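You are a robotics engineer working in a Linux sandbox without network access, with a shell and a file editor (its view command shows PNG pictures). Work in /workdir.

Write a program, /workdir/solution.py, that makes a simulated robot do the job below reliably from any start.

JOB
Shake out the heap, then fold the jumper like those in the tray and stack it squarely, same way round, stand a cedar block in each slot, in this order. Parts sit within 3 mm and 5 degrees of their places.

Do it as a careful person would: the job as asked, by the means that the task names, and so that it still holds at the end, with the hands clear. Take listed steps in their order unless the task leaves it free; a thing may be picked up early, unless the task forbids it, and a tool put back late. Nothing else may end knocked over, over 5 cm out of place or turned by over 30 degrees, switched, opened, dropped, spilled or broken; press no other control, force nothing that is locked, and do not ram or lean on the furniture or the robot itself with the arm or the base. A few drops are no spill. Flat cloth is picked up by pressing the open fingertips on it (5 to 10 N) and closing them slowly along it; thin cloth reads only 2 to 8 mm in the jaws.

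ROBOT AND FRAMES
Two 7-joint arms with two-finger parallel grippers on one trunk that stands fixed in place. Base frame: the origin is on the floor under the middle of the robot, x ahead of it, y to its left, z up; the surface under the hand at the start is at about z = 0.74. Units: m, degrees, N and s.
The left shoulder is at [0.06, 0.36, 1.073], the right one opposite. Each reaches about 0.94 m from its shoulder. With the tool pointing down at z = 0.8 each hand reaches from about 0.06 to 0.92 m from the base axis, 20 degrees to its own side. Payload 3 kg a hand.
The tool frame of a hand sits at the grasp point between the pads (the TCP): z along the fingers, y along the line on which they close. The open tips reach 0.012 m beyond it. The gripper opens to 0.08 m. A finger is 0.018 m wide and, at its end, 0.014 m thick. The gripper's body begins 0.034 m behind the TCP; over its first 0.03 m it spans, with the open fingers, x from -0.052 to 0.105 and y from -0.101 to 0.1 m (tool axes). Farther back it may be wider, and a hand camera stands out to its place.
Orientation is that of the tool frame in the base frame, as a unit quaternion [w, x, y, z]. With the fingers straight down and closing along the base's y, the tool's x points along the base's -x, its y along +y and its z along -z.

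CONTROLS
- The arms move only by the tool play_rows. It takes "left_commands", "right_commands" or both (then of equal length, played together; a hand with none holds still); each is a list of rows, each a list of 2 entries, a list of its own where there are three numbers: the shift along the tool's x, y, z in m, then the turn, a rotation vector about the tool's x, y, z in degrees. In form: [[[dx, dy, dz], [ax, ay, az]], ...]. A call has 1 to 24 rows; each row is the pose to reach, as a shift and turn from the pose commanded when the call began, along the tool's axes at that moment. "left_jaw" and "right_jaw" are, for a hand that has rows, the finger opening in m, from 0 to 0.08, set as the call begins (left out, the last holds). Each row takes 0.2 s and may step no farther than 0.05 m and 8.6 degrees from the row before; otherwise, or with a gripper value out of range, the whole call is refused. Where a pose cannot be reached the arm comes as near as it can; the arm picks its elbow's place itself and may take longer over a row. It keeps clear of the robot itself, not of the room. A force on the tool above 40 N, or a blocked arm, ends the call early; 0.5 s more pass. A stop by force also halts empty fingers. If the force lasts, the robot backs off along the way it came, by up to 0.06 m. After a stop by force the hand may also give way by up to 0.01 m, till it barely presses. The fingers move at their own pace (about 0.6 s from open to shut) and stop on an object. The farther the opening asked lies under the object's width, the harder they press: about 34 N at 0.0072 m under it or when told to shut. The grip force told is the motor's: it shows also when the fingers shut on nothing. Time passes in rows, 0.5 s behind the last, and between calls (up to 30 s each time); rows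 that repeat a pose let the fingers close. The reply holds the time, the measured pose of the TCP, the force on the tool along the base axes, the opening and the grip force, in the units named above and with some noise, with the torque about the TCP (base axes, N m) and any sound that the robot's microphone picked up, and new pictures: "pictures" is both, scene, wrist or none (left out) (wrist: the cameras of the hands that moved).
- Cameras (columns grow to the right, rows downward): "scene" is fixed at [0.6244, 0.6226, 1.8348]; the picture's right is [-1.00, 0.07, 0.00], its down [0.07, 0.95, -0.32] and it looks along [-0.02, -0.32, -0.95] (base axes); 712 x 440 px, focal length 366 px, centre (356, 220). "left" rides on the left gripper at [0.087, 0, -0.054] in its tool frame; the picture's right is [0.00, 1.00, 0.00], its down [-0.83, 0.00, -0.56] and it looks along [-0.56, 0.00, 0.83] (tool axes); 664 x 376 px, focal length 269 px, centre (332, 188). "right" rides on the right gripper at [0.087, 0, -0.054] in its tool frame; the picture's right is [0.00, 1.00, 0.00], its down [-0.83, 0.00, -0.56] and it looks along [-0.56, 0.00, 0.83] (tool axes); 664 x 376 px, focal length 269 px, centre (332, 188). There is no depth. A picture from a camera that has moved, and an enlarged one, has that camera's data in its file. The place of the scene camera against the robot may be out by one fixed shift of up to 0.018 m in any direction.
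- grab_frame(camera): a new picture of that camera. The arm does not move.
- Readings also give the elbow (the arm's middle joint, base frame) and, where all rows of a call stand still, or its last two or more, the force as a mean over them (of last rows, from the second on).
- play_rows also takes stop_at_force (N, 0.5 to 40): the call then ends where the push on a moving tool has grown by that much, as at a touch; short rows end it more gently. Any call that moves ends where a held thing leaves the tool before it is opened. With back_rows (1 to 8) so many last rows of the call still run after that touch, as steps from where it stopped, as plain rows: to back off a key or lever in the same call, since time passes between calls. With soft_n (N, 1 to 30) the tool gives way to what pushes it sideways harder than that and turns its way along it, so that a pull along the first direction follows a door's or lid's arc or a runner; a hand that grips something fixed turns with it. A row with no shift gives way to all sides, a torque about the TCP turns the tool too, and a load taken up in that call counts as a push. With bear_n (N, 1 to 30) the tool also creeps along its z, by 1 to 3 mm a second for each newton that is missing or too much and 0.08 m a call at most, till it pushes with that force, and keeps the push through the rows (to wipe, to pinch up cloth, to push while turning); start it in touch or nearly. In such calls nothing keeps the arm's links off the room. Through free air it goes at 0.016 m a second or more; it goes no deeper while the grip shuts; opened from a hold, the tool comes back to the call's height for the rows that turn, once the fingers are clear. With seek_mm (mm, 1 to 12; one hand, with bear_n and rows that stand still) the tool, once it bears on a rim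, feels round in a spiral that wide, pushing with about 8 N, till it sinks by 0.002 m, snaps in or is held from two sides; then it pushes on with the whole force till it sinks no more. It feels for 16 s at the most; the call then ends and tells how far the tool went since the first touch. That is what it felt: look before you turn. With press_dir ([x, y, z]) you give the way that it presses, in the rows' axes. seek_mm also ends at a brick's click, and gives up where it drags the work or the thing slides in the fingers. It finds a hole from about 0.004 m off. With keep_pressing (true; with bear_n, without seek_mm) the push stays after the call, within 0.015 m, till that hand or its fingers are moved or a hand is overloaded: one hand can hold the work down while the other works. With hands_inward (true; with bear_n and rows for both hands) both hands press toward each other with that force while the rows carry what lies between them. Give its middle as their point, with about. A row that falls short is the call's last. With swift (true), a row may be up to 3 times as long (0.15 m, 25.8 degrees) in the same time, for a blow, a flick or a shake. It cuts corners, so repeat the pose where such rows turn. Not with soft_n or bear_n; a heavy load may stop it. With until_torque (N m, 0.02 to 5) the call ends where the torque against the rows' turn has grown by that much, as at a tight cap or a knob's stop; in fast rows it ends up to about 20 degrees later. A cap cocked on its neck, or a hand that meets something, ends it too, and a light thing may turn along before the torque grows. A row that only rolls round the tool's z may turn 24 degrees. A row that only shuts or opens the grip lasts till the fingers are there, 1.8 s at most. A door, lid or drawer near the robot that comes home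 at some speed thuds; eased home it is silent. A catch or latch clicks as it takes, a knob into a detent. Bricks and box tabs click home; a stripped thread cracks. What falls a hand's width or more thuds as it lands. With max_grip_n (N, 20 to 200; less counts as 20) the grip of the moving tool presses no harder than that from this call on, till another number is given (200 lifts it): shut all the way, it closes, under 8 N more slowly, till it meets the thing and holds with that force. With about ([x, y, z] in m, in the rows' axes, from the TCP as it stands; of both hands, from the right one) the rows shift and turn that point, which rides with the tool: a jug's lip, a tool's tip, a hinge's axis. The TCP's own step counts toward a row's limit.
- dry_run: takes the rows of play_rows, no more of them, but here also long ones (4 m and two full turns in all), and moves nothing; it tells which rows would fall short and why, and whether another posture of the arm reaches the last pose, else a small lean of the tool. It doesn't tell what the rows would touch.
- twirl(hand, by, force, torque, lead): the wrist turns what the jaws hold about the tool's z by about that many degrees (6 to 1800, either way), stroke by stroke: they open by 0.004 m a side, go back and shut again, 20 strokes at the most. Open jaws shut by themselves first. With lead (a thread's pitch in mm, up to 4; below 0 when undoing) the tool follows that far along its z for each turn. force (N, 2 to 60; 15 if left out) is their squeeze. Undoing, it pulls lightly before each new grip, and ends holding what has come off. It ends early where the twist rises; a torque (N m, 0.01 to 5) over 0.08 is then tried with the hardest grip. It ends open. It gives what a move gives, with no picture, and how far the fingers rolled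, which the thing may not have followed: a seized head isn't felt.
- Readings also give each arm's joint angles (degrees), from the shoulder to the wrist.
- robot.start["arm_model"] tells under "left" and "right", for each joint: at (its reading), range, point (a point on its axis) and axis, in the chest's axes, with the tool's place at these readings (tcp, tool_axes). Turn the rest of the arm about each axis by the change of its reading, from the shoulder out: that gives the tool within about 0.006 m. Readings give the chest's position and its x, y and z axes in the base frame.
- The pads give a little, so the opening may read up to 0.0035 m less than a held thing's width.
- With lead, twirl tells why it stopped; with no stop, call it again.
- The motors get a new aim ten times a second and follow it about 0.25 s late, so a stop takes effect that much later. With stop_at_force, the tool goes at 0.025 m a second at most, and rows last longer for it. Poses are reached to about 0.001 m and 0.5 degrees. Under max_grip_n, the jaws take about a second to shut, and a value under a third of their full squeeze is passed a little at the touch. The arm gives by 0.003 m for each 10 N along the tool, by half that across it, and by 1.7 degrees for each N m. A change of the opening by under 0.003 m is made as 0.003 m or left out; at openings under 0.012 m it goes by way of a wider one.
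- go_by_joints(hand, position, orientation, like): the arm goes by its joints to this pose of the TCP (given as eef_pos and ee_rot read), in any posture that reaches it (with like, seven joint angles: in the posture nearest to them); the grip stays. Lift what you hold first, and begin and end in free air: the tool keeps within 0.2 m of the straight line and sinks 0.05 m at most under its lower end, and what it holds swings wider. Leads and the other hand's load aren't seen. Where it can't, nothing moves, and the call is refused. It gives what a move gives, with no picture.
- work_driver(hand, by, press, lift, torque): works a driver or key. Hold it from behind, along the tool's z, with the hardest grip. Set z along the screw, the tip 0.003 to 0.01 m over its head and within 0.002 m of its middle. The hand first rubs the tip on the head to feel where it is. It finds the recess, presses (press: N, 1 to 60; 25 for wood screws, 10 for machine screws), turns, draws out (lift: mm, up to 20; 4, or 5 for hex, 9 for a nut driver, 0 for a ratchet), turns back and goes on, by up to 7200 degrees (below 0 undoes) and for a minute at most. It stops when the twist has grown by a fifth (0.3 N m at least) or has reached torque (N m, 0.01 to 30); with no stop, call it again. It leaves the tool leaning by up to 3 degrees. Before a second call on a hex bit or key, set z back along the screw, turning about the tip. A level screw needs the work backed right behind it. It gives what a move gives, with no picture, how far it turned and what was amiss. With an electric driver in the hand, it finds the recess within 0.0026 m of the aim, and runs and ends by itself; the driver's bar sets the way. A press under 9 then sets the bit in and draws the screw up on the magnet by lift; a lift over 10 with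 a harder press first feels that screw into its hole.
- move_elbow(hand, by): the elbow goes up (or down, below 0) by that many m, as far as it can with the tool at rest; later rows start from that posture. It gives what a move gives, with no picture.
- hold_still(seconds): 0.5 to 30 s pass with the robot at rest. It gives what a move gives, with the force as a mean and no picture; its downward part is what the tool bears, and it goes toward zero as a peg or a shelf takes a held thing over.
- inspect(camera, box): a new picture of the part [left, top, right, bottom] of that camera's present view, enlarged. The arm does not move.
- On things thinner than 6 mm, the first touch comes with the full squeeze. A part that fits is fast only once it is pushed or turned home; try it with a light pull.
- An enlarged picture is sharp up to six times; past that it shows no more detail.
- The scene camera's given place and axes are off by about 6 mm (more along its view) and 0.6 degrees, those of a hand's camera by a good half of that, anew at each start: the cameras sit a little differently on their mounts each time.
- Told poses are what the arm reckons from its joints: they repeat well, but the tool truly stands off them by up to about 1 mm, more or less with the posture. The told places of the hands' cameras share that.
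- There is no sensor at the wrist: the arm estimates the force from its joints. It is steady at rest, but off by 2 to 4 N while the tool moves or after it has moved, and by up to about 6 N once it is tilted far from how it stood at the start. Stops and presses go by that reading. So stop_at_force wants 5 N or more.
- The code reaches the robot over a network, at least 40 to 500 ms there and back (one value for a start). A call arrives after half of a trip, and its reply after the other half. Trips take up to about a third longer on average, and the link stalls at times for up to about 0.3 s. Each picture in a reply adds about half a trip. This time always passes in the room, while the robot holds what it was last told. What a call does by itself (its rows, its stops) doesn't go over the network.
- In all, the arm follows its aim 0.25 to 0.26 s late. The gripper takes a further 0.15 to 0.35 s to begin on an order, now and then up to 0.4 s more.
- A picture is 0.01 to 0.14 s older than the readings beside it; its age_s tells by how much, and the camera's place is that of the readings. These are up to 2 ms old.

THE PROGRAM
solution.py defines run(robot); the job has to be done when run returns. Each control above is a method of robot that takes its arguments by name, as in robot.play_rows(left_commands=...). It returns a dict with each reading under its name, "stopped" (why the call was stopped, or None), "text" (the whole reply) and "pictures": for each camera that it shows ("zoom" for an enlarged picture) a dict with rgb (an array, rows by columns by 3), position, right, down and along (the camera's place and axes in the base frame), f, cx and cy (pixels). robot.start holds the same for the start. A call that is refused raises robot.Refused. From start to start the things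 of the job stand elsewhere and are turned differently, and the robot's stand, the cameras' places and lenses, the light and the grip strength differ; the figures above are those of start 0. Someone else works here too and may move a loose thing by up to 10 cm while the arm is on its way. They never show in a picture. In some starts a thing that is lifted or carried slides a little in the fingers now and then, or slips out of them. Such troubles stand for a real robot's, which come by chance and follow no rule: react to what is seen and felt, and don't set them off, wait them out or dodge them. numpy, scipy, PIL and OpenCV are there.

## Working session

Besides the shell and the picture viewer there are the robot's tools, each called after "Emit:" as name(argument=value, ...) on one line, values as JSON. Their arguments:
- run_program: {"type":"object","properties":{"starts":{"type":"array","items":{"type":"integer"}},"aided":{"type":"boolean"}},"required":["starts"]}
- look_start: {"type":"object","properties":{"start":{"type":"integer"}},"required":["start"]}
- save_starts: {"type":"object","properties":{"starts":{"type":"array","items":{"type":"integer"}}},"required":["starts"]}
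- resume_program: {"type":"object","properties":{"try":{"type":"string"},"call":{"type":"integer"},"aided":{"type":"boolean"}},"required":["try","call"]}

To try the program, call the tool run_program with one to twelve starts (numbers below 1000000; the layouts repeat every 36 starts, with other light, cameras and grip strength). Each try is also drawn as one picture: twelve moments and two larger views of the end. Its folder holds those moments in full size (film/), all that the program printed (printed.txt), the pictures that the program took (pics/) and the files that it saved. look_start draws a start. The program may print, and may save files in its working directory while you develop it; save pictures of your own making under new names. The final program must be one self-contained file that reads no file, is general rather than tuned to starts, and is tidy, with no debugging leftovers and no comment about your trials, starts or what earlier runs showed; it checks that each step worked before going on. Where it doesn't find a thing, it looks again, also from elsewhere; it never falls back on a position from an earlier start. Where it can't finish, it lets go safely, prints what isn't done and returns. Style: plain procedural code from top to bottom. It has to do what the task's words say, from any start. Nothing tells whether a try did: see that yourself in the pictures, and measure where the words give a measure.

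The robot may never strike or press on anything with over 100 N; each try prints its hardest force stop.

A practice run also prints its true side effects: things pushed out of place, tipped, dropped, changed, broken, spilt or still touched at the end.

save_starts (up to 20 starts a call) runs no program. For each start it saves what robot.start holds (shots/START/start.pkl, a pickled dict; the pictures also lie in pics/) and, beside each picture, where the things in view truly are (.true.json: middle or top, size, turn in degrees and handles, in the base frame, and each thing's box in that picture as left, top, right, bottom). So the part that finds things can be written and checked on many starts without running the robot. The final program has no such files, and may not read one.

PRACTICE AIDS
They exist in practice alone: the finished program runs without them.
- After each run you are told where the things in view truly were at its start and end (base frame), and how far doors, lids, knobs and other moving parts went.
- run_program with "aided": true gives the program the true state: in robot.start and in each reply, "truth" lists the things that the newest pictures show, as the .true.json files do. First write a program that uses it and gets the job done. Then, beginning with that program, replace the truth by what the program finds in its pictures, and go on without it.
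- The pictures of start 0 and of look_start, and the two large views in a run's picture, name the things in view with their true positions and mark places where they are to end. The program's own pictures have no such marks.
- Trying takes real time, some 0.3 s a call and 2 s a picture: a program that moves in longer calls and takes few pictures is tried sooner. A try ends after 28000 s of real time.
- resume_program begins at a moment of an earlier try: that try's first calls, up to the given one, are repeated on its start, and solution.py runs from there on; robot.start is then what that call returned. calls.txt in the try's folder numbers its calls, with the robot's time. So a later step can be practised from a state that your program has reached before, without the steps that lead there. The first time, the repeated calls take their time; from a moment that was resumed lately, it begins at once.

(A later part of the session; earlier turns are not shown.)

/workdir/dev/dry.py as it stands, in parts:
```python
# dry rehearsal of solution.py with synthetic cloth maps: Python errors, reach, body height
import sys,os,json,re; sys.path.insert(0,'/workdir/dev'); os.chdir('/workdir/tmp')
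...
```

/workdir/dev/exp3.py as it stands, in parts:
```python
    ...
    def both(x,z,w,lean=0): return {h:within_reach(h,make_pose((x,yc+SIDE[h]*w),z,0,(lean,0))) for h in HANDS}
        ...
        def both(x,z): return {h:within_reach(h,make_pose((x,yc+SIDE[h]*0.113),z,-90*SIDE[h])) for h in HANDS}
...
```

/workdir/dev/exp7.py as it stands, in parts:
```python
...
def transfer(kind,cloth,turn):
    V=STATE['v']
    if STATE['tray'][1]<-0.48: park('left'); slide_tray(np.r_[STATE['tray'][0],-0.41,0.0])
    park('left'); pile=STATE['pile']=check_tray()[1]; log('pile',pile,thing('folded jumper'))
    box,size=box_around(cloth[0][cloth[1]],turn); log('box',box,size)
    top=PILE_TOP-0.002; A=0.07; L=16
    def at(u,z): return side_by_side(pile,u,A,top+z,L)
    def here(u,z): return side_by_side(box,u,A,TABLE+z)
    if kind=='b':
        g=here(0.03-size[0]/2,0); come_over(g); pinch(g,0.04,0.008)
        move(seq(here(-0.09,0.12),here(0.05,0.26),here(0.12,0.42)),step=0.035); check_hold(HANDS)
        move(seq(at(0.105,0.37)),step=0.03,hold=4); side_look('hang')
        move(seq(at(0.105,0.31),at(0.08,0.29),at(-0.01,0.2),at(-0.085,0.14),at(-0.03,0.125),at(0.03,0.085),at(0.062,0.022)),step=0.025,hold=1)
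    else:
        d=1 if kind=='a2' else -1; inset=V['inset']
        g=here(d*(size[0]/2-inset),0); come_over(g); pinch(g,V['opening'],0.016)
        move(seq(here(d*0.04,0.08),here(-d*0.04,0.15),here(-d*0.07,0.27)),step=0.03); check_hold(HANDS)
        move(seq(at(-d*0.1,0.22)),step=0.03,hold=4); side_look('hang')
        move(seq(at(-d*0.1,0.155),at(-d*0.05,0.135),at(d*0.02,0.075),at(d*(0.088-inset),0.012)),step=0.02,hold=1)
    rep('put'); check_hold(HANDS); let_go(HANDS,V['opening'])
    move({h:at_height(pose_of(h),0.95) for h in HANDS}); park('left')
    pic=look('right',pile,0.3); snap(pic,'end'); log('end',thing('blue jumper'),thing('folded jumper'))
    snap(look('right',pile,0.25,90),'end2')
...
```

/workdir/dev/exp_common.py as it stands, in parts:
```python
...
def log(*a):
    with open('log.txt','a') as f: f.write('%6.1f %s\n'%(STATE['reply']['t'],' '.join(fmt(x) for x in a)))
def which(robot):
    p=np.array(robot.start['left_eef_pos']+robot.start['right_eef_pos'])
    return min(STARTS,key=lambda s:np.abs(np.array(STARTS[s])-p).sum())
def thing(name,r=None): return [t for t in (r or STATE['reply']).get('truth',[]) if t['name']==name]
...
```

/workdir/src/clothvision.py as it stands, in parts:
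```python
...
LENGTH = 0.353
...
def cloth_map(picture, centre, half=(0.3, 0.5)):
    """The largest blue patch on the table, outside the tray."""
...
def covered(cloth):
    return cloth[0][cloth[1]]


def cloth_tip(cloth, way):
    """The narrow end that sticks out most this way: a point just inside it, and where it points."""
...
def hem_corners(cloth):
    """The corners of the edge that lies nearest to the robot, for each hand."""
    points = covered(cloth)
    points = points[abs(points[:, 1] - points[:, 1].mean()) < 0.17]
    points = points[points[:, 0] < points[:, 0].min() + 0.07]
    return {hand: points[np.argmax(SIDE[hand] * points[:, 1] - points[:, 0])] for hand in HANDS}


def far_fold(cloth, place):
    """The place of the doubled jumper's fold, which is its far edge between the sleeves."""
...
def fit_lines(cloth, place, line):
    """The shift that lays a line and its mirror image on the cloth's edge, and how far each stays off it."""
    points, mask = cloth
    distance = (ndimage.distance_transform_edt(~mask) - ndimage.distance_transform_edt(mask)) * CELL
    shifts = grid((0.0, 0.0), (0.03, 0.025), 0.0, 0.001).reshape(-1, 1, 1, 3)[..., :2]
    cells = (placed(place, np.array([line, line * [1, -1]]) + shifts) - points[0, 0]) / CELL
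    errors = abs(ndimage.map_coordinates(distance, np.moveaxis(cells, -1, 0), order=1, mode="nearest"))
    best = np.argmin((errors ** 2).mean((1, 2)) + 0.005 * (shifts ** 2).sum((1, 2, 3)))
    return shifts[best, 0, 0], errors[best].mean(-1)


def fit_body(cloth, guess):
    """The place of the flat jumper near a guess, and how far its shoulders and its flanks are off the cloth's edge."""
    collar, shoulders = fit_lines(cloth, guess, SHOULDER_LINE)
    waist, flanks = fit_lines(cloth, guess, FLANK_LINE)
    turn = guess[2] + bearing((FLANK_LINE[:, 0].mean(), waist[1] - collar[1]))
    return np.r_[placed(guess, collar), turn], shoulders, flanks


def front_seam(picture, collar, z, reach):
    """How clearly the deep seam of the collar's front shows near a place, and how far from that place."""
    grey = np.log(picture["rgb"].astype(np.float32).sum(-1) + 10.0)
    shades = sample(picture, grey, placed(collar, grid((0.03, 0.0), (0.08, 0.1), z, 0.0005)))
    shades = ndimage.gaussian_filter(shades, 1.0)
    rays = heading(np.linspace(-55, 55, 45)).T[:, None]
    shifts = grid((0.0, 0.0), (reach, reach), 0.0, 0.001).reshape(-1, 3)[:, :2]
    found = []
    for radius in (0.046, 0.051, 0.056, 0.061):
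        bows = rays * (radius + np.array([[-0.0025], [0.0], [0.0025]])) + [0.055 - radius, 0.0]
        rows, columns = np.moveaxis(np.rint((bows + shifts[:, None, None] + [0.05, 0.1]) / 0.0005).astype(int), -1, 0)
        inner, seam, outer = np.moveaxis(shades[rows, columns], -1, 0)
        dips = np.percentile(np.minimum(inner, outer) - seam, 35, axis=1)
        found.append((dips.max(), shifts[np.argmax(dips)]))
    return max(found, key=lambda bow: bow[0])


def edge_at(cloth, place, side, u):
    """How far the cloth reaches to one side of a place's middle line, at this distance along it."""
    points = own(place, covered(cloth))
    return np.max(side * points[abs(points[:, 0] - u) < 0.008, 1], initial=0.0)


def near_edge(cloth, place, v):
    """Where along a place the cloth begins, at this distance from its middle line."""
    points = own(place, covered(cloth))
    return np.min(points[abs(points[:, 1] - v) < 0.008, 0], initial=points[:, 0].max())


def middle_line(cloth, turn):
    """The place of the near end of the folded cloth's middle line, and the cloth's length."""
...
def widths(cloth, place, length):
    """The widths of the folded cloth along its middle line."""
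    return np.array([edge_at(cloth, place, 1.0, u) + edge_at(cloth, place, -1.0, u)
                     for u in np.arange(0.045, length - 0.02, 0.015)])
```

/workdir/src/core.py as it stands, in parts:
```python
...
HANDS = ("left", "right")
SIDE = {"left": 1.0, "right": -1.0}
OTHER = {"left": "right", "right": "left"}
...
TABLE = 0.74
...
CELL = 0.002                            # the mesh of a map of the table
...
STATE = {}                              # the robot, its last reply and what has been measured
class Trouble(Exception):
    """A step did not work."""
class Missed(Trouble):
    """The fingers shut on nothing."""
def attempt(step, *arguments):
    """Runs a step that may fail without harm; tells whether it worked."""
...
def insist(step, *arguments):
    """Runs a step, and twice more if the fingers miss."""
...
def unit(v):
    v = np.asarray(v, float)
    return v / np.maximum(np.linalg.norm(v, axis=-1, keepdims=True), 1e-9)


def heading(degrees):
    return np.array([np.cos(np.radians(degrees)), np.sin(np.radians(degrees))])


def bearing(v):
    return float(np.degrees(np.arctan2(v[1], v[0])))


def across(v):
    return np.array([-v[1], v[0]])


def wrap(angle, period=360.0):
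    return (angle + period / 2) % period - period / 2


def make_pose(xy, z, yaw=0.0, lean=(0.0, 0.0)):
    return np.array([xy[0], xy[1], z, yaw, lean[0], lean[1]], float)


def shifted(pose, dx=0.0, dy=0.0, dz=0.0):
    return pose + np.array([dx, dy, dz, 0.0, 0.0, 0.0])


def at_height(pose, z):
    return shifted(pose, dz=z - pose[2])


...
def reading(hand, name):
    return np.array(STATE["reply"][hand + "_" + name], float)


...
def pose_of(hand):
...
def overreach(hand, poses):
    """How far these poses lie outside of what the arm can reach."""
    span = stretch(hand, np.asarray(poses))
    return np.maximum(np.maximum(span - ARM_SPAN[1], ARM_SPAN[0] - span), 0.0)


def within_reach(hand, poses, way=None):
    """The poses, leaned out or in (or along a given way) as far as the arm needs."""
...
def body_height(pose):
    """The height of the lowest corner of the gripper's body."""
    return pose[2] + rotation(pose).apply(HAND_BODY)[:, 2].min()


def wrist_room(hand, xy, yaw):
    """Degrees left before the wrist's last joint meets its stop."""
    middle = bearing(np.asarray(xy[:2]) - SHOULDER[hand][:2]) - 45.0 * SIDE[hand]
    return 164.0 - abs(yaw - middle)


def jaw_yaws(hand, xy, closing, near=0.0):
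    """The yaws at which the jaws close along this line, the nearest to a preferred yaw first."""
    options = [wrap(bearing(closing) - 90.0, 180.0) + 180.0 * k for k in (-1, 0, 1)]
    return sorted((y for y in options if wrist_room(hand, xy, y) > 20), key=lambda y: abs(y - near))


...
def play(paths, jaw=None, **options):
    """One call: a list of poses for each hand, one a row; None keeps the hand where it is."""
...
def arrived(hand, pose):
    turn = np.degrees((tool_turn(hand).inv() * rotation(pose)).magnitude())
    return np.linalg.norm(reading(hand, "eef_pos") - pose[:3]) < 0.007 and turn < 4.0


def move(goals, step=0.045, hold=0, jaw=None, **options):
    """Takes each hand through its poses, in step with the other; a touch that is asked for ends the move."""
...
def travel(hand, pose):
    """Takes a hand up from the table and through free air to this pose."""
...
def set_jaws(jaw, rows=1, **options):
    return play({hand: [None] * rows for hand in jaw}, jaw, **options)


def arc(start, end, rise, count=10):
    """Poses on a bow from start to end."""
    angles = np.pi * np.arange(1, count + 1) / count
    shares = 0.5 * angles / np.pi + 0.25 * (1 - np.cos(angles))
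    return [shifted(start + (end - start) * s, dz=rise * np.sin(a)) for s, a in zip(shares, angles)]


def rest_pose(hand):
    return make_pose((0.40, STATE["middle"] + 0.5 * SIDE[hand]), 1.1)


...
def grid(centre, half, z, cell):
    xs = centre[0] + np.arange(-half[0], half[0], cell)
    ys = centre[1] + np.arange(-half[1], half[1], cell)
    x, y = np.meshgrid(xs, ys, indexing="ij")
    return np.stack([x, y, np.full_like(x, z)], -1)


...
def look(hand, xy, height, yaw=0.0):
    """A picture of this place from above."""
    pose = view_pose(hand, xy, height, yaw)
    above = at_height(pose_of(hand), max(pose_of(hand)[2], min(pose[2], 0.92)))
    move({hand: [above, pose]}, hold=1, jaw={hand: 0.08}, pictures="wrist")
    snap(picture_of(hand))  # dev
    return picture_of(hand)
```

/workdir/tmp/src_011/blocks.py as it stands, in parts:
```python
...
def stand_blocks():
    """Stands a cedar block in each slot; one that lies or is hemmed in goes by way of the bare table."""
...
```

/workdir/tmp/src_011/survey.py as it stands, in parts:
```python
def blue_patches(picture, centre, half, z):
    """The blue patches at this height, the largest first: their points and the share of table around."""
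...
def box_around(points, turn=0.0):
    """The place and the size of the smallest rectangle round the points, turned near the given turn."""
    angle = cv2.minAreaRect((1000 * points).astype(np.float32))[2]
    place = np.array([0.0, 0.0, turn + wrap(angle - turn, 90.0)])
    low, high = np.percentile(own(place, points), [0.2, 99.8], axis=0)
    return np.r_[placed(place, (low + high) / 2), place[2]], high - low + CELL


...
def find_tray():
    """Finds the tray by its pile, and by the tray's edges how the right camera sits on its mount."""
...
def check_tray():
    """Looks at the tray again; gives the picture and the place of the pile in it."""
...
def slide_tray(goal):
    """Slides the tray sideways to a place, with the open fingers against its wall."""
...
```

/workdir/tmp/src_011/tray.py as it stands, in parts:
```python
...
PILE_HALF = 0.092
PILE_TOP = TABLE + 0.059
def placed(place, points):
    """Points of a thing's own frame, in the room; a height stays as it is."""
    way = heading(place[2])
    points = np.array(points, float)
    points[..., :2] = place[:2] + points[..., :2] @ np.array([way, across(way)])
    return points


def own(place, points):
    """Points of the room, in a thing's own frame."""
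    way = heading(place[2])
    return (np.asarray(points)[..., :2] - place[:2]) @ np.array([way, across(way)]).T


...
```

View /workdir/view/a.png

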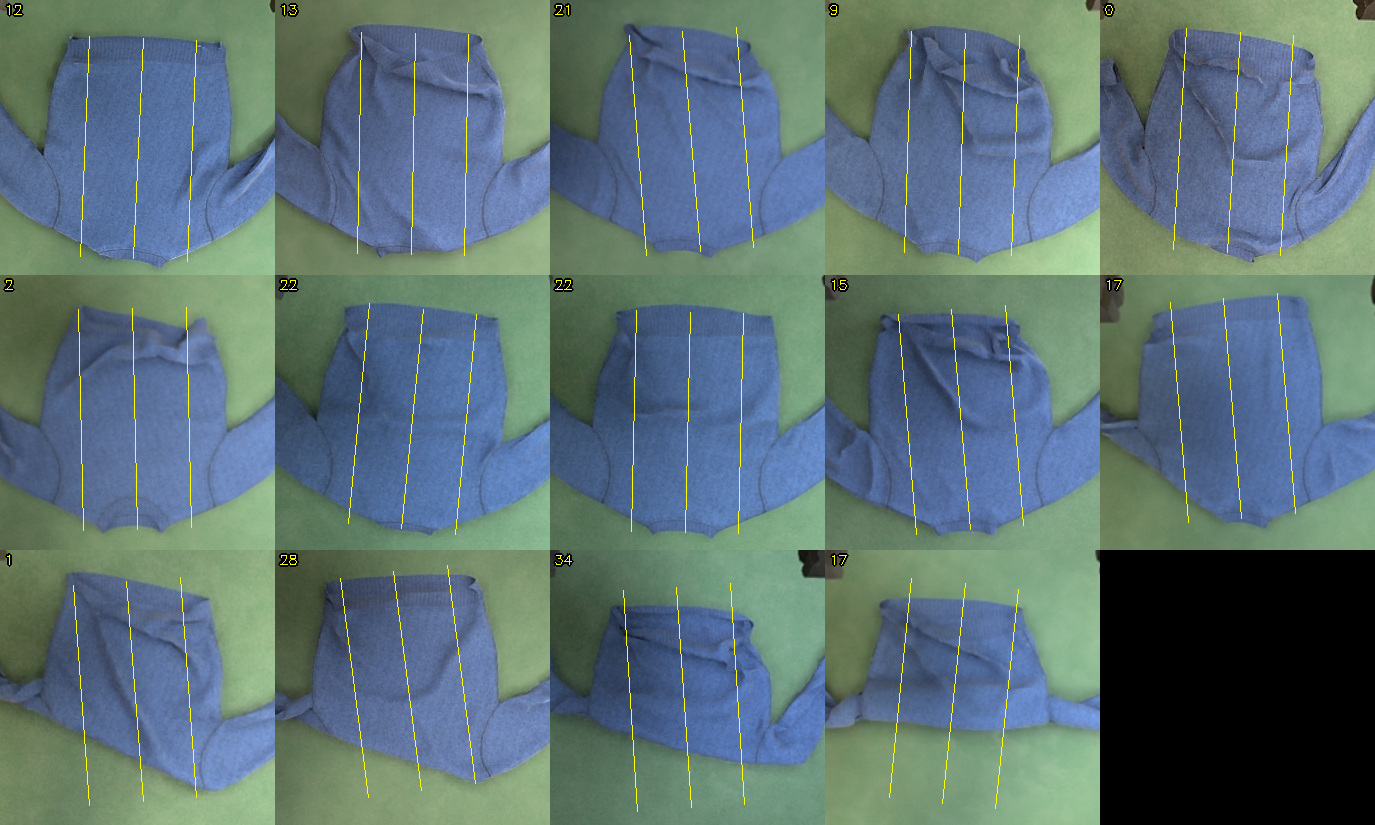

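```bash
cd /workdir && python3 - <<'E'
p='/workdir/src/clothvision.py'; t=open(p).read()
t=t.replace("0.005 * (shifts ** 2).sum((1, 2, 3))","shifts[:, 0, 0] ** 2 @ [0.005, 0.12]")
t=t.replace("for radius in (0.046, 0.051, 0.056, 0.061):","for radius in np.arange(0.034, 0.066, 0.004):").replace("np.linspace(-55, 55, 45)","np.linspace(-2.4, 2.4, 45)")
t=t.replace('''    rays = heading(np.linspace(-2.4, 2.4, 45)).T[:, None]
''','').replace('''        bows = rays * (radius''','''        rays = heading(np.linspace(-2.2, 2.2, 45) / radius).T[:, None]
        bows = rays * (radius''')
open(p,'w').write(t)
E
python3 tmp/t8.py | cut -c1-150
cat > src/cloth.py <<'E'
# ---------------------------------------------------------------- handling cloth

def tip_pose(hand, xy, floor, yaw, lean=0.0):
    """The pose with both fingertips on a place, leaned along the hand's heading as far as the arm needs."""
    pose = within_reach(hand, make_pose(xy, floor + 0.012, yaw, heading(yaw) * lean), heading(yaw))
    tilt = np.radians(np.linalg.norm(pose[4:]))
    return shifted(pose, *(-0.012 * np.sin(tilt) * unit(pose[4:])), 0.012 * (np.cos(tilt) - 1) + 0.009 * np.sin(tilt))


def lay_pose(hand, xy, floor, yaw, lean=(0.0, 0.0)):
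    """The pose with the fingertips over a place, high enough for the body of a leaning gripper."""
    pose = within_reach(hand, make_pose(xy, floor + 0.012, yaw, lean))
    return shifted(pose, dz=max(TABLE + 0.012 - body_height(pose), 0.0))


def strain(hand, pose):
    """How badly a pose on the table suits the arm, counted in degrees of lean."""
    return np.linalg.norm(pose[4:]) + 3000 * (overreach(hand, pose) + max(TABLE + 0.005 - body_height(pose), 0.0))


def best_pinch(hands, xy, closing, slack, near=0.0, ends=()):
    """The hand and the pose that pinch best at a place, closing near a line; the first hand is preferred."""
    choices = []
    for hand in hands:
        onward = max([strain(hand, lay_pose(hand, end, TABLE, 0.0)) for end in ends], default=0.0)
        for turn in range(-slack, slack + 1, 15):
            for yaw in jaw_yaws(hand, xy, heading(bearing(closing) + turn)):
                pose = tip_pose(hand, xy, TABLE, yaw)
                cost = strain(hand, pose) + 0.5 * onward + 0.4 * abs(turn) + 0.1 * abs(yaw - near)
                choices.append((cost + 10 * hands.index(hand), hand, pose))
    return min(choices, key=lambda choice: choice[0])[1:]


def park(hand):
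    """Takes a hand out of the other's way."""
    if not arrived(hand, within_reach(hand, rest_pose(hand))):
        travel(hand, rest_pose(hand))


def come_over(goals):
    """Brings the hands over these poses; a hand that has none makes way."""
    if len(goals) == 1:
        park(OTHER[next(iter(goals))])
    middle = np.mean([pose[1] for pose in goals.values()])
    for hand in sorted(goals, key=lambda hand: SIDE[hand] * (pose_of(hand)[1] - middle)):
        travel(hand, shifted(goals[hand], dy=0.05 * SIDE[hand] * (len(goals) - 1), dz=0.16))


def holds_cloth(hand):
    return 0.0012 < reading(hand, "width") < 0.022


def check_hold(hands):
    if not all(holds_cloth(hand) for hand in hands):
        raise Trouble("the cloth has slipped from the fingers")


def let_go(hands, opening=0.03):
    """Opens the fingers and lifts them off the cloth."""
    set_jaws(dict.fromkeys(hands, opening))
    move({hand: shifted(pose_of(hand), dz=0.05) for hand in hands}, step=0.02)


def pinch(goals, opening, thickness=0.003):
    """Presses the open fingertips on the cloth at these poses and shuts them along it."""
    move({hand: [shifted(pose, dz=0.06), shifted(pose, dz=thickness + 0.005)] for hand, pose in goals.items()},
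         jaw=dict.fromkeys(goals, opening))
    for _ in range(5):
        play({hand: [None] * 4 for hand in goals}, bear_n=7)
        if all(reading(hand, "ft_force")[2] > 4 or pose_of(hand)[2] < goals[hand][2] + 0.002 for hand in goals):
            break
    for _ in range(4):
        if not set_jaws(dict.fromkeys(goals, 0.0), rows=3, bear_n=7)["stopped"]:
            break
    log("pinch", {h: (pose_of(h) - goals[h])[:3] for h in goals}, [reading(h, "width") for h in goals])  # dev
    if not all(holds_cloth(hand) for hand in goals):
        let_go(goals, opening)
        raise Missed("no cloth is between the pads")


def lay_over(grips, ends, rise, opening):
    """Lays the pinched cloth over on a bow and lets go of it."""
    try:
        move({hand: arc(grips[hand], ends[hand], rise, 12) for hand in grips}, step=0.035, hold=1)
        check_hold(grips)
    finally:
        let_go(grips, opening)


def carry(start, closing, end, rise, turn=0.0):
    """Pinches the cloth with one hand and lays it over to another place, turned as far as the wrist allows."""
    hand, grip = best_pinch(HANDS, start, closing, 45, -turn / 2, [end])
    yaw = [yaw for yaw in grip[3] + turn * np.linspace(0, 1, 7) if yaw == grip[3] or wrist_room(hand, end, yaw) > 20][-1]
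    come_over({hand: grip})
    pinch({hand: grip}, 0.03)
    lay_over({hand: grip}, {hand: lay_pose(hand, end, TABLE + 0.012, yaw)}, rise, 0.025)


def see_jumper(spot, height):
    """The map of the jumper from a new picture of this place."""
    park("right")
    return cloth_map(look("left", spot, height), spot)


# ---------------------------------------------------------------- shaking the jumper out
# Hung by its cuffs the jumper doubles over at the armpits. It is laid down so, and then
# opened by its hem: that leaves it on its face, with the collar toward the robot.

def choose_bench():
    """Sets the place on the bare table where both hands can work on the jumper."""
    x, y = STATE["tray"][:2]
    STATE["middle"] = y + np.interp(y, [-0.71, -0.65, -0.38, -0.28, -0.16, -0.06], [0.6, 0.54, 0.54, 0.44, 0.44, 0.4])
    STATE["bench"] = np.array([max(0.52 - 0.4 * max(STATE["middle"] - 0.18, 0.0), x + 0.03), STATE["middle"]])


def find_jumper(spot):
    """The map of the jumper; it is sought at this place first, then all over the table."""
    places = [spot] + [STATE["home"][:2] + offset for offset in ((0.3, 0.75), (0.1, 0.7), (0.3, 0.35), (0.05, 0.35))]
    for place in places:
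        try:
            cloth = see_jumper(place, 0.5)
        except Trouble:
            continue
        middle = covered(cloth).mean(0)
        return cloth if np.linalg.norm(middle - place) < 0.12 else see_jumper(middle, 0.5)
    raise Trouble("the jumper is not to be seen")


def take_end(spot, side):
    """Pinches the end that sticks out to one side with the left hand; gives the yaw at which its far edge faces right."""
    cloth = find_jumper(spot)
    end, way = cloth_tip(cloth, np.array([0.0, side]))
    bunched = np.linalg.norm(end - covered(cloth).mean(0)) < 0.2
    if bunched:
        cloth = see_jumper((end + covered(cloth).mean(0)) / 2, 0.27)
        end, way = cloth_tip(cloth, np.array([0.0, side]))
    grip = best_pinch(["left"], end, across(way) if bunched else way, 60, 80.0 if bunched else 0.0)[1]
    come_over({"left": grip})
    pinch({"left": grip}, 0.05 if bunched else 0.03, 0.01 if bunched else 0.004)
    log("end", end, bearing(way), grip)  # dev
    return np.clip(wrap(grip[3] - bearing(way) + 90 * side - 30) - 60, -110, 45)


def drape(yaw):
    """Lifts the jumper clear by the left hand and trails it over the table; gives its far end."""
    y = STATE["middle"]
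    low = pose_of("left")
    high = make_pose((0.5, max(y - 0.22, -0.22)), 1.55, yaw)
    move({"left": [at_height(low, 0.9), at_height(0.75 * low + 0.25 * high, 1.2), high]}, hold=8)
    check_hold(["left"])
    move({"left": [shifted(high, dy=0.04, dz=-0.11), make_pose((0.5, y + 0.07), 1.3, yaw),
                   make_pose((0.5, y + 0.36), 1.08, yaw)]}, step=0.04)
    check_hold(["left"])
    spot = np.array([0.5, y - 0.17])
    return cloth_tip(cloth_map(look("right", spot, 0.35), spot), np.array([0.0, -1.0]))


def hang_by_cuffs(spot, side):
    """Takes a cuff in each hand; the far end of the hanging jumper is a cuff, and its full span shows that both are.
    Gives the yaws at which the sleeves hang untwisted."""
    yaw = insist(take_end, spot, side)
    end, way = drape(yaw + STATE["v"]["drape"])
    log("far end", end - STATE["bench"], bearing(way), thing("blue jumper"))  # dev
    if end[1] > STATE["middle"] - 0.08:
        raise Trouble("the left hand holds no cuff")
    untwist = STATE["v"]["untwist"]
    grip = best_pinch(["right"], end, way, 45, 180.0 if untwist else 0.0)[1]
    travel("right", shifted(grip, dz=0.16))
    insist(pinch, {"right": grip}, 0.03)
    return {"left": yaw, "right": np.clip(wrap(grip[3] - bearing(way) - 180.0) + untwist - 90, 0, 135) if untwist else 0.0}


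def put_down():
    """Lays down whatever cloth the hands still hold, and frees both."""
    for hand in HANDS:
        if holds_cloth(hand) and pose_of(hand)[2] > 0.8:
            attempt(move, {hand: make_pose(STATE["bench"] + [0.0, 0.28 * SIDE[hand]], 0.8, pose_of(hand)[3])})
    attempt(let_go, HANDS, 0.05)


def shake_and_lay(yaws):
    """Shakes the jumper between the hands and draws it onto the table."""
    def by_cuffs(*steps):
        return {hand: [make_pose(STATE["bench"] + [ahead, SIDE[hand] * aside], z, yaws[hand]) for ahead, aside, z in steps]
                for hand in HANDS}

    move(by_cuffs((0.03, 0.28, 1.15), (0.03, 0.335, 1.2)))
    play({hand: [shifted(pose_of(hand), dz=0.05 * k) for k in (1, 1, -1, -1, 1, 1, -1, -1, 0, 0, 0)] for hand in HANDS},
         swift=True)
    check_hold(HANDS)
    aside = np.clip(STATE["middle"] - STATE["tray"][1] - 0.16, 0.25, 0.32)
    ahead = np.sqrt(0.214 ** 2 - (aside - 0.15) ** 2)
    move(by_cuffs((-0.2, 0.335, 1.14)), hold=2)
    move(by_cuffs((-0.2, 0.335, 1.09), (-0.19, 0.335, 1.03), (ahead - 0.02, aside + 0.005, 0.8), (ahead, aside, 0.768)),
         step=0.035)
    check_hold(HANDS)
    let_go(HANDS, 0.04)


def open_by_hem():
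    """Turns the hem of the doubled jumper over to the far side; gives the place that the jumper should then have."""
    cloth = see_jumper(STATE["bench"] - [0.05, 0.0], 0.5)
    corners = hem_corners(cloth)
    along = corners["left"] - corners["right"]
    hem = np.r_[(corners["left"] + corners["right"]) / 2, bearing(along) - 90]
    fold = far_fold(cloth, hem)
    depth = np.linalg.norm(fold[:2] - hem[:2])
    log("hem", hem, np.linalg.norm(along), fold, depth, thing("blue jumper"))  # dev
    if not (0.2 < np.linalg.norm(along) < 0.31 and 0.17 < depth < 0.24 and abs(hem[2]) < 25 and abs(fold[2] - hem[2]) < 10):
        raise Trouble("the hem does not lie straight")
    grips, ends = {}, {}
    for hand in HANDS:
        start, end = placed(hem, [(u, SIDE[hand] * (np.linalg.norm(along) / 2 - 0.014)) for u in (0.006, 2 * depth)])
        grips[hand] = best_pinch([hand], start, heading(hem[2]), 15, -90 * SIDE[hand])[1]
        ends[hand] = lay_pose(hand, end, TABLE + 0.014, grips[hand][3])
    come_over(grips)
    pinch(grips, 0.045)
    lay_over(grips, ends, 0.14, 0.04)
    return np.r_[placed(hem, (depth - 0.136, 0.0)), (hem[2] + fold[2]) / 2]


def shake_out(spot):
    """Shakes the heap out and lays the jumper flat on its face; gives its place."""
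    side = -1.0
    for tries in range(8):
        try:
            yaws = hang_by_cuffs(spot, side)
            side = 1.0
            shake_and_lay(yaws)
            guess = insist(open_by_hem)
            place, shoulders, flanks = fit_body(see_jumper(placed(guess, (0.17, 0.0)), 0.5), guess)
            log("flat", place, own(guess, place), place[2] - guess[2], shoulders, flanks, thing("blue jumper"))  # dev
            if shoulders.min() > 0.035:
                side = -1.0
            elif shoulders.max() < 0.008 + 0.004 * tries and flanks.max() < 0.012:
                seam = front_seam(look("left", placed(place, (0.04, 0.0)), 0.22), place, TABLE + 0.004, 0.02)
                log("seam", seam)  # dev
                if seam[0] < 0.012:
                    return place
                side = -1.0
        except Trouble as trouble:
            log("trouble", trouble)  # dev
            put_down()
        spot = STATE["bench"]
    raise Trouble("the jumper does not come to lie flat")


# ---------------------------------------------------------------- folding

CREASE = 0.085                          # of the side folds, from the jumper's middle line


def fold_flap(place, side, u, edge):
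    """Folds the cloth's edge at this point in over the side crease."""
    start, end = placed(place, [(u, side * (edge - 0.005)), (u, side * min(2 * CREASE - edge + 0.003, 0.058))])
    carry(start, end - start, end, 0.035)


def fold_side(place, side):
    """Folds one side in: the shoulder, the hem's corner, then the sleeve across and down the back."""
    outward = side * across(heading(place[2]))
    insist(fold_flap, place, side, STATE["v"]["flap"], 0.151)
    cloth = see_jumper(placed(place, (0.19, side * 0.08)), 0.42)
    cuff, way = cloth_tip(cloth, outward)
    u = max(np.arange(0.28, 0.335, 0.01), key=lambda u: edge_at(cloth, place, side, u) + 0.15 * u)
    log("side", own(place, cuff), bearing(way), u, edge_at(cloth, place, side, u), thing("blue jumper"))  # dev
    if CREASE + 0.012 < edge_at(cloth, place, side, u) < 0.16:
        attempt(insist, fold_flap, place, side, u, edge_at(cloth, place, side, u))
    for _ in range(3):
        turn = STATE["v"]["sleeve"]
        attempt(carry, cuff, way if turn else outward, placed(place, (0.29, -side * 0.045)), 0.12, side * turn)
        cloth = see_jumper(placed(place, (0.18, side * 0.03)), 0.42)
        if (side * own(place, covered(cloth))[:, 1]).max() < 0.14:
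            return cloth
        cuff, way = cloth_tip(cloth, outward)
    raise Trouble("a sleeve does not stay folded in")


def tuck_in(cloth, place):
    """Folds in what still sticks out at the ends of the strip; gives its map."""
    for _ in range(3):
        edge, side, u = max((edge_at(cloth, place, side, u), side, u) for side in (1.0, -1.0)
                            for u in (0.04, 0.05, 0.06, 0.07, 0.27, 0.29, 0.31, 0.33))
        log("tuck", edge, side, u, np.round(1000 * widths(cloth, place, LENGTH)), thing("blue jumper"))  # dev
        if edge < CREASE + 0.016:
            break
        attempt(fold_flap, place, side, u, edge)
        cloth = see_jumper(placed(place, (0.175, 0.0)), 0.4)
    return cloth


def edge_grips(cloth, place, inset, floor=TABLE):
    """Poses of both hands, side by side on the near edge of the folded cloth, with the jaws closing across it."""
    grips = {}
    for hand in HANDS:
        xy = placed(place, (near_edge(cloth, place, SIDE[hand] * APART) + inset, SIDE[hand] * APART))
        options = [tip_pose(hand, xy, floor, place[2] - (90 - turn) * SIDE[hand], 15.0) for turn in (0, 15, 30, 45)]
        grips[hand] = options[np.argmin([strain(hand, pose) + 4 * k for k, pose in enumerate(options)])]
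    return grips


def carried(grips, start, goal, shift, floor, back=0.0):
    """These grips, moved from one place to another and along it, with the fingertips at a height."""
    poses = {}
    for hand, grip in grips.items():
        xy = placed(goal, own(start, grip) + [shift, 0.0])
        lean = heading(goal[2] - 90 * SIDE[hand]) * 15.0 - heading(goal[2]) * back
        poses[hand] = lay_pose(hand, xy, floor, grip[3] + goal[2] - start[2], lean)
    return poses


APART = 0.064                           # of the two hands on folded cloth, from its middle line


def fold_in_half(place):
    """Lays the collar end of the strip over onto its hem."""
    cloth = see_jumper(placed(place, (0.175, 0.0)), 0.4)
    strip, length = middle_line(cloth, place[2])
    log("strip", own(place, strip), strip[2] - place[2], length, np.round(1000 * widths(cloth, strip, length)))  # dev
    if not 0.32 < length < 0.39 or widths(cloth, strip, length).max() > 0.215:
        raise Trouble("the sides are not folded in neatly")
    grips = edge_grips(cloth, strip, 0.01)
    start = np.mean([own(strip, grip)[0] for grip in grips.values()])
    come_over(grips)
    pinch(grips, 0.045, 0.008)
    lay_over(grips, carried(grips, strip, strip, length - 0.036 - 2 * start, TABLE + 0.02), 0.12, 0.04)
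    return np.r_[placed(strip, (0.75 * length, 0.0)), strip[2]]


def fold_jumper(place):
    """Folds the flat jumper as those in the tray are folded; gives its place."""
    fold_side(place, 1.0)
    tuck_in(fold_side(place, -1.0), place)
    return insist(fold_in_half, place)


# ---------------------------------------------------------------- stacking

def find_pile():
    park("left")
    pile = check_tray()[1]
    if pile is None:
        raise Trouble("the pile is not to be seen")
    STATE["pile"] = pile
    log("pile", pile, thing("folded jumper"))  # dev


def lift_by_fold(place):
    """Takes the folded jumper by the corners of its fold and lets it hang; gives the grips, its place and its size."""
    cloth = see_jumper(place, 0.33)
    pack, size = box_around(covered(cloth), place[2])
    log("pack", pack, size, cloth[1].sum() * CELL ** 2 / size.prod(), thing("blue jumper"))  # dev
    grips = edge_grips(cloth, pack, 0.012)
    come_over(grips)
    pinch(grips, 0.045, 0.016)
    lifts = [carried(grips, pack, pack, shift, TABLE + height) for shift, height in ((0.035, 0.08), (0.11, 0.15), (0.14, 0.27))]
    move({hand: [poses[hand] for poses in lifts] for hand in HANDS}, step=0.03)
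    check_hold(HANDS)
    return grips, pack, size


def lay_on_pile(grips, pack, size):
    """Touches the hanging jumper's open end down on the far side of the pile and draws it flat."""
    pile = STATE["pile"]
    back = np.interp(pile[0], [0.36, 0.43], [10.0, 0.0])
    steps = [carried(grips, pack, pile, shift, PILE_TOP + height, share * back) for shift, height, share in
             ((0.176, 0.22, 0.0), (0.176, 0.153, 0.0), (0.126, 0.133, 0.0), (0.056, 0.073, 0.6), (-0.007, 0.01, 1.0))]
    move(steps[0], step=0.03, hold=4)
    check_hold(HANDS)
    move({hand: [poses[hand] for poses in steps[1:]] for hand in HANDS}, step=0.02, hold=1)
    check_hold(HANDS)
    let_go(HANDS, 0.045)
    move({hand: shifted(pose_of(hand), 0.05, 0.03 * SIDE[hand], 0.08) for hand in HANDS})


def overhang():
    """How far the stack's outline reaches beyond each edge of the pile: far, left, near, right."""
    park("left")
    pile = STATE["pile"]
    picture = look("right", pile[:2] - [0.1, 0.0], 0.42)
    points = own(pile, blue_patches(picture, pile, (0.25, 0.25), PILE_TOP + 0.008)[0][0])
    return np.percentile(points @ [[1, 0, -1, 0], [0, 1, 0, -1]], 99.9, axis=0) - PILE_HALF


def stack_jumper(place):
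    if STATE["tray"][1] < -0.48:
        park("left")
        slide_tray(np.r_[STATE["tray"][0], -0.41, STATE["tray"][2]])
    find_pile()
    lay_on_pile(*insist(lift_by_fold, place))
    log("overhang", overhang(), thing("blue jumper"), thing("folded jumper"))  # dev
E
cat > dev/exp8.py <<'E'
def run(robot):
    STATE.update(robot=robot,reply=robot.start,yaw={'left':0.0,'right':0.0},mount={h:np.zeros(6) for h in HANDS}); t0=time.time()
    try:
        find_tray(); STATE['home']=STATE['tray'].copy(); choose_bench(); x0,y0=STATE['tray'][:2]
        park('left')
        if y0<-0.48: slide_tray(np.r_[x0,-0.41,0.0])
        find_pile(); park('right')
        if which(robot) in (21,28,20,0,34,13,2):
          try:
            pack=np.r_[STATE['bench']+[0.13,0],0.0]
            P=grid(pack,(0.09,0.09),0,0.002)[...,:2]; cloth=(P,np.ones(P.shape[:2],bool))
            grips=edge_grips(cloth,pack,0.012); come_over(grips); move({h:shifted(grips[h],dz=0.02) for h in HANDS},jaw=dict.fromkeys(HANDS,0.045))
            lifts = [carried(grips, pack, pack, shift, TABLE + height) for shift, height in ((0.035, 0.08), (0.11, 0.15), (0.14, 0.27))]
            move({hand: [poses[hand] for poses in lifts] for hand in HANDS}, step=0.03)
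            globals()['check_hold']=lambda h:None
            lay_on_pile(grips,pack,np.array([0.18,0.18])); log('overhang',overhang())
          except Trouble as e: print('rehearsal',e); move({h:at_height(pose_of(h),0.95) for h in HANDS})
        park('left')
        stand_blocks()
        slide_tray(STATE['home'])
        travel('right',rest_pose('right'))
    except Exception:
        import traceback; print(traceback.format_exc()[-400:])
    print('t',STATE['reply']['t'],'real',int(time.time()-t0))
E
dev/b.sh src/clothvision.py src/cloth.py src/blockvision.py src/blocks.py dev/exp_common.py dev/exp8.py && python3 dev/lint.py && python3 dev/dry.py 21 0 13
```

```text
12 105 fold-hem 0.7 d 0.202 [-0.001 -0.007] 1.1 [2. 3.] [1. 2.] seam -0.0007 [0.014 0.013] 0.07
13 114 fold-hem -0.2 d 0.206 [ 0.004 -0.007] 1.6 [3. 2.] [1. 2.] seam -0.0073 [-0.012  0.015] 0.06
21 118 fold-hem 1.6 d 0.202 [ 0.017 -0.01 ] 2.6 [4. 4.] [1. 2.] seam -0.0007 [ 0.005 -0.008] 0.05
9 103 fold-hem 0.9 d 0.204 [ 0.006 -0.009] 2.4 [3. 2.] [2. 2.] seam 0.0019 [ 0.017 -0.005] 0.06
0 120 fold-hem 0.2 d 0.204 [ 0.013 -0.008] 3.2 [2. 4.] [7. 6.] seam -0.0016 [0.017 0.008] 0.05
2 255 fold-hem -1.0 d 0.205 [-0.005 -0.004] 0.0 [2. 1.] [3. 2.] seam 0.0615 [-0.002  0.005] 0.05
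22 109 fold-hem -1.0 d 0.211 [-0.011 -0.005] 0.8 [1. 2.] [3. 2.] seam 0 0 0.0
22 374 fold-hem 0.8 d 0.207 [-0.014 -0.001] 0.5 [2. 1.] [3. 2.] seam 0 0 0.0
15 100 fold-hem -0.8 d 0.207 [ 0.015 -0.004] 1.6 [2. 2.] [1. 2.] seam 0 0 0.0
17 116 fold-hem 1.2 d 0.198 [ 0.029 -0.025] 5.3 [17.  3.] [1. 3.] seam 0 0 0.0
1 117 fold-hem -0.0 d 0.203 [ 0.029 -0.025] 7.3 [71.  8.] [5. 5.] seam -0.007 [ 0.    -0.006] 0.05
28 106 fold-hem -0.1 d 0.205 [ 0.029 -0.025] 5.3 [49. 10.] [3. 3.] seam -0.0084 [0.014 0.   ] 0.05
34 236 fold-hem 0.6 d 0.198 [ 0.029 -0.025] 7.9 [79. 53.] [2. 3.] seam -0.004 [0.001 0.011] 0.05
17 200 fold-hem 0.5 d 0.203 [0.029 0.024] -5.3 [105.  94.] [5. 5.] seam -0.0049 [-0.013  0.018] 0.06
(np.float64(0.02614915206474002), array([ 0.009, -0.02 ]))
(np.float64(0.035069846802030104), array([ 0.009, -0.02 ]))
unused ['fold_jumper', 'json', 'minimize', 'rep', 'shake_out', 'stack_jumper']
== 21 0.382 -0.71
Traceback (most recent call last):
  File "<string>", line 1432, in run
  File "<string>", line 1063, in overhang
IndexError: list index out of range

t 36.2 real 0
   8 calls; lay_on_piler:23/0/69/89 lookr:24/0/212/97
== 0 0.432 -0.06
Traceback (most recent call last):
  File "<string>", line 1432, in run
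  File "<string>", line 1063, in overhang
IndexError: list index out of range

t 36.400000000000006 real 0
   8 calls; runr:30/0/39/154 lay_on_piler:29/0/83/146 lookr:24/0/223/74
== 13 0.532 -0.36
Traceback (most recent call last):
  File "<string>", line 1432, in run
  File "<string>", line 1063, in overhang
IndexError: list index out of range

t 37.2 real 0
   8 calls; lay_on_pilel:25/0/86/132 lookr:24/0/225/113
```

```bash
cd /workdir && sed -i 's/picture = look("right", pile\[:2\] - \[0.1, 0.0\], 0.42)/picture = look("right", pile, 0.42)/' src/cloth.py && dev/b.sh src/clothvision.py src/cloth.py src/blockvision.py src/blocks.py dev/exp_common.py dev/exp8.py
```

```text
(no output)
```

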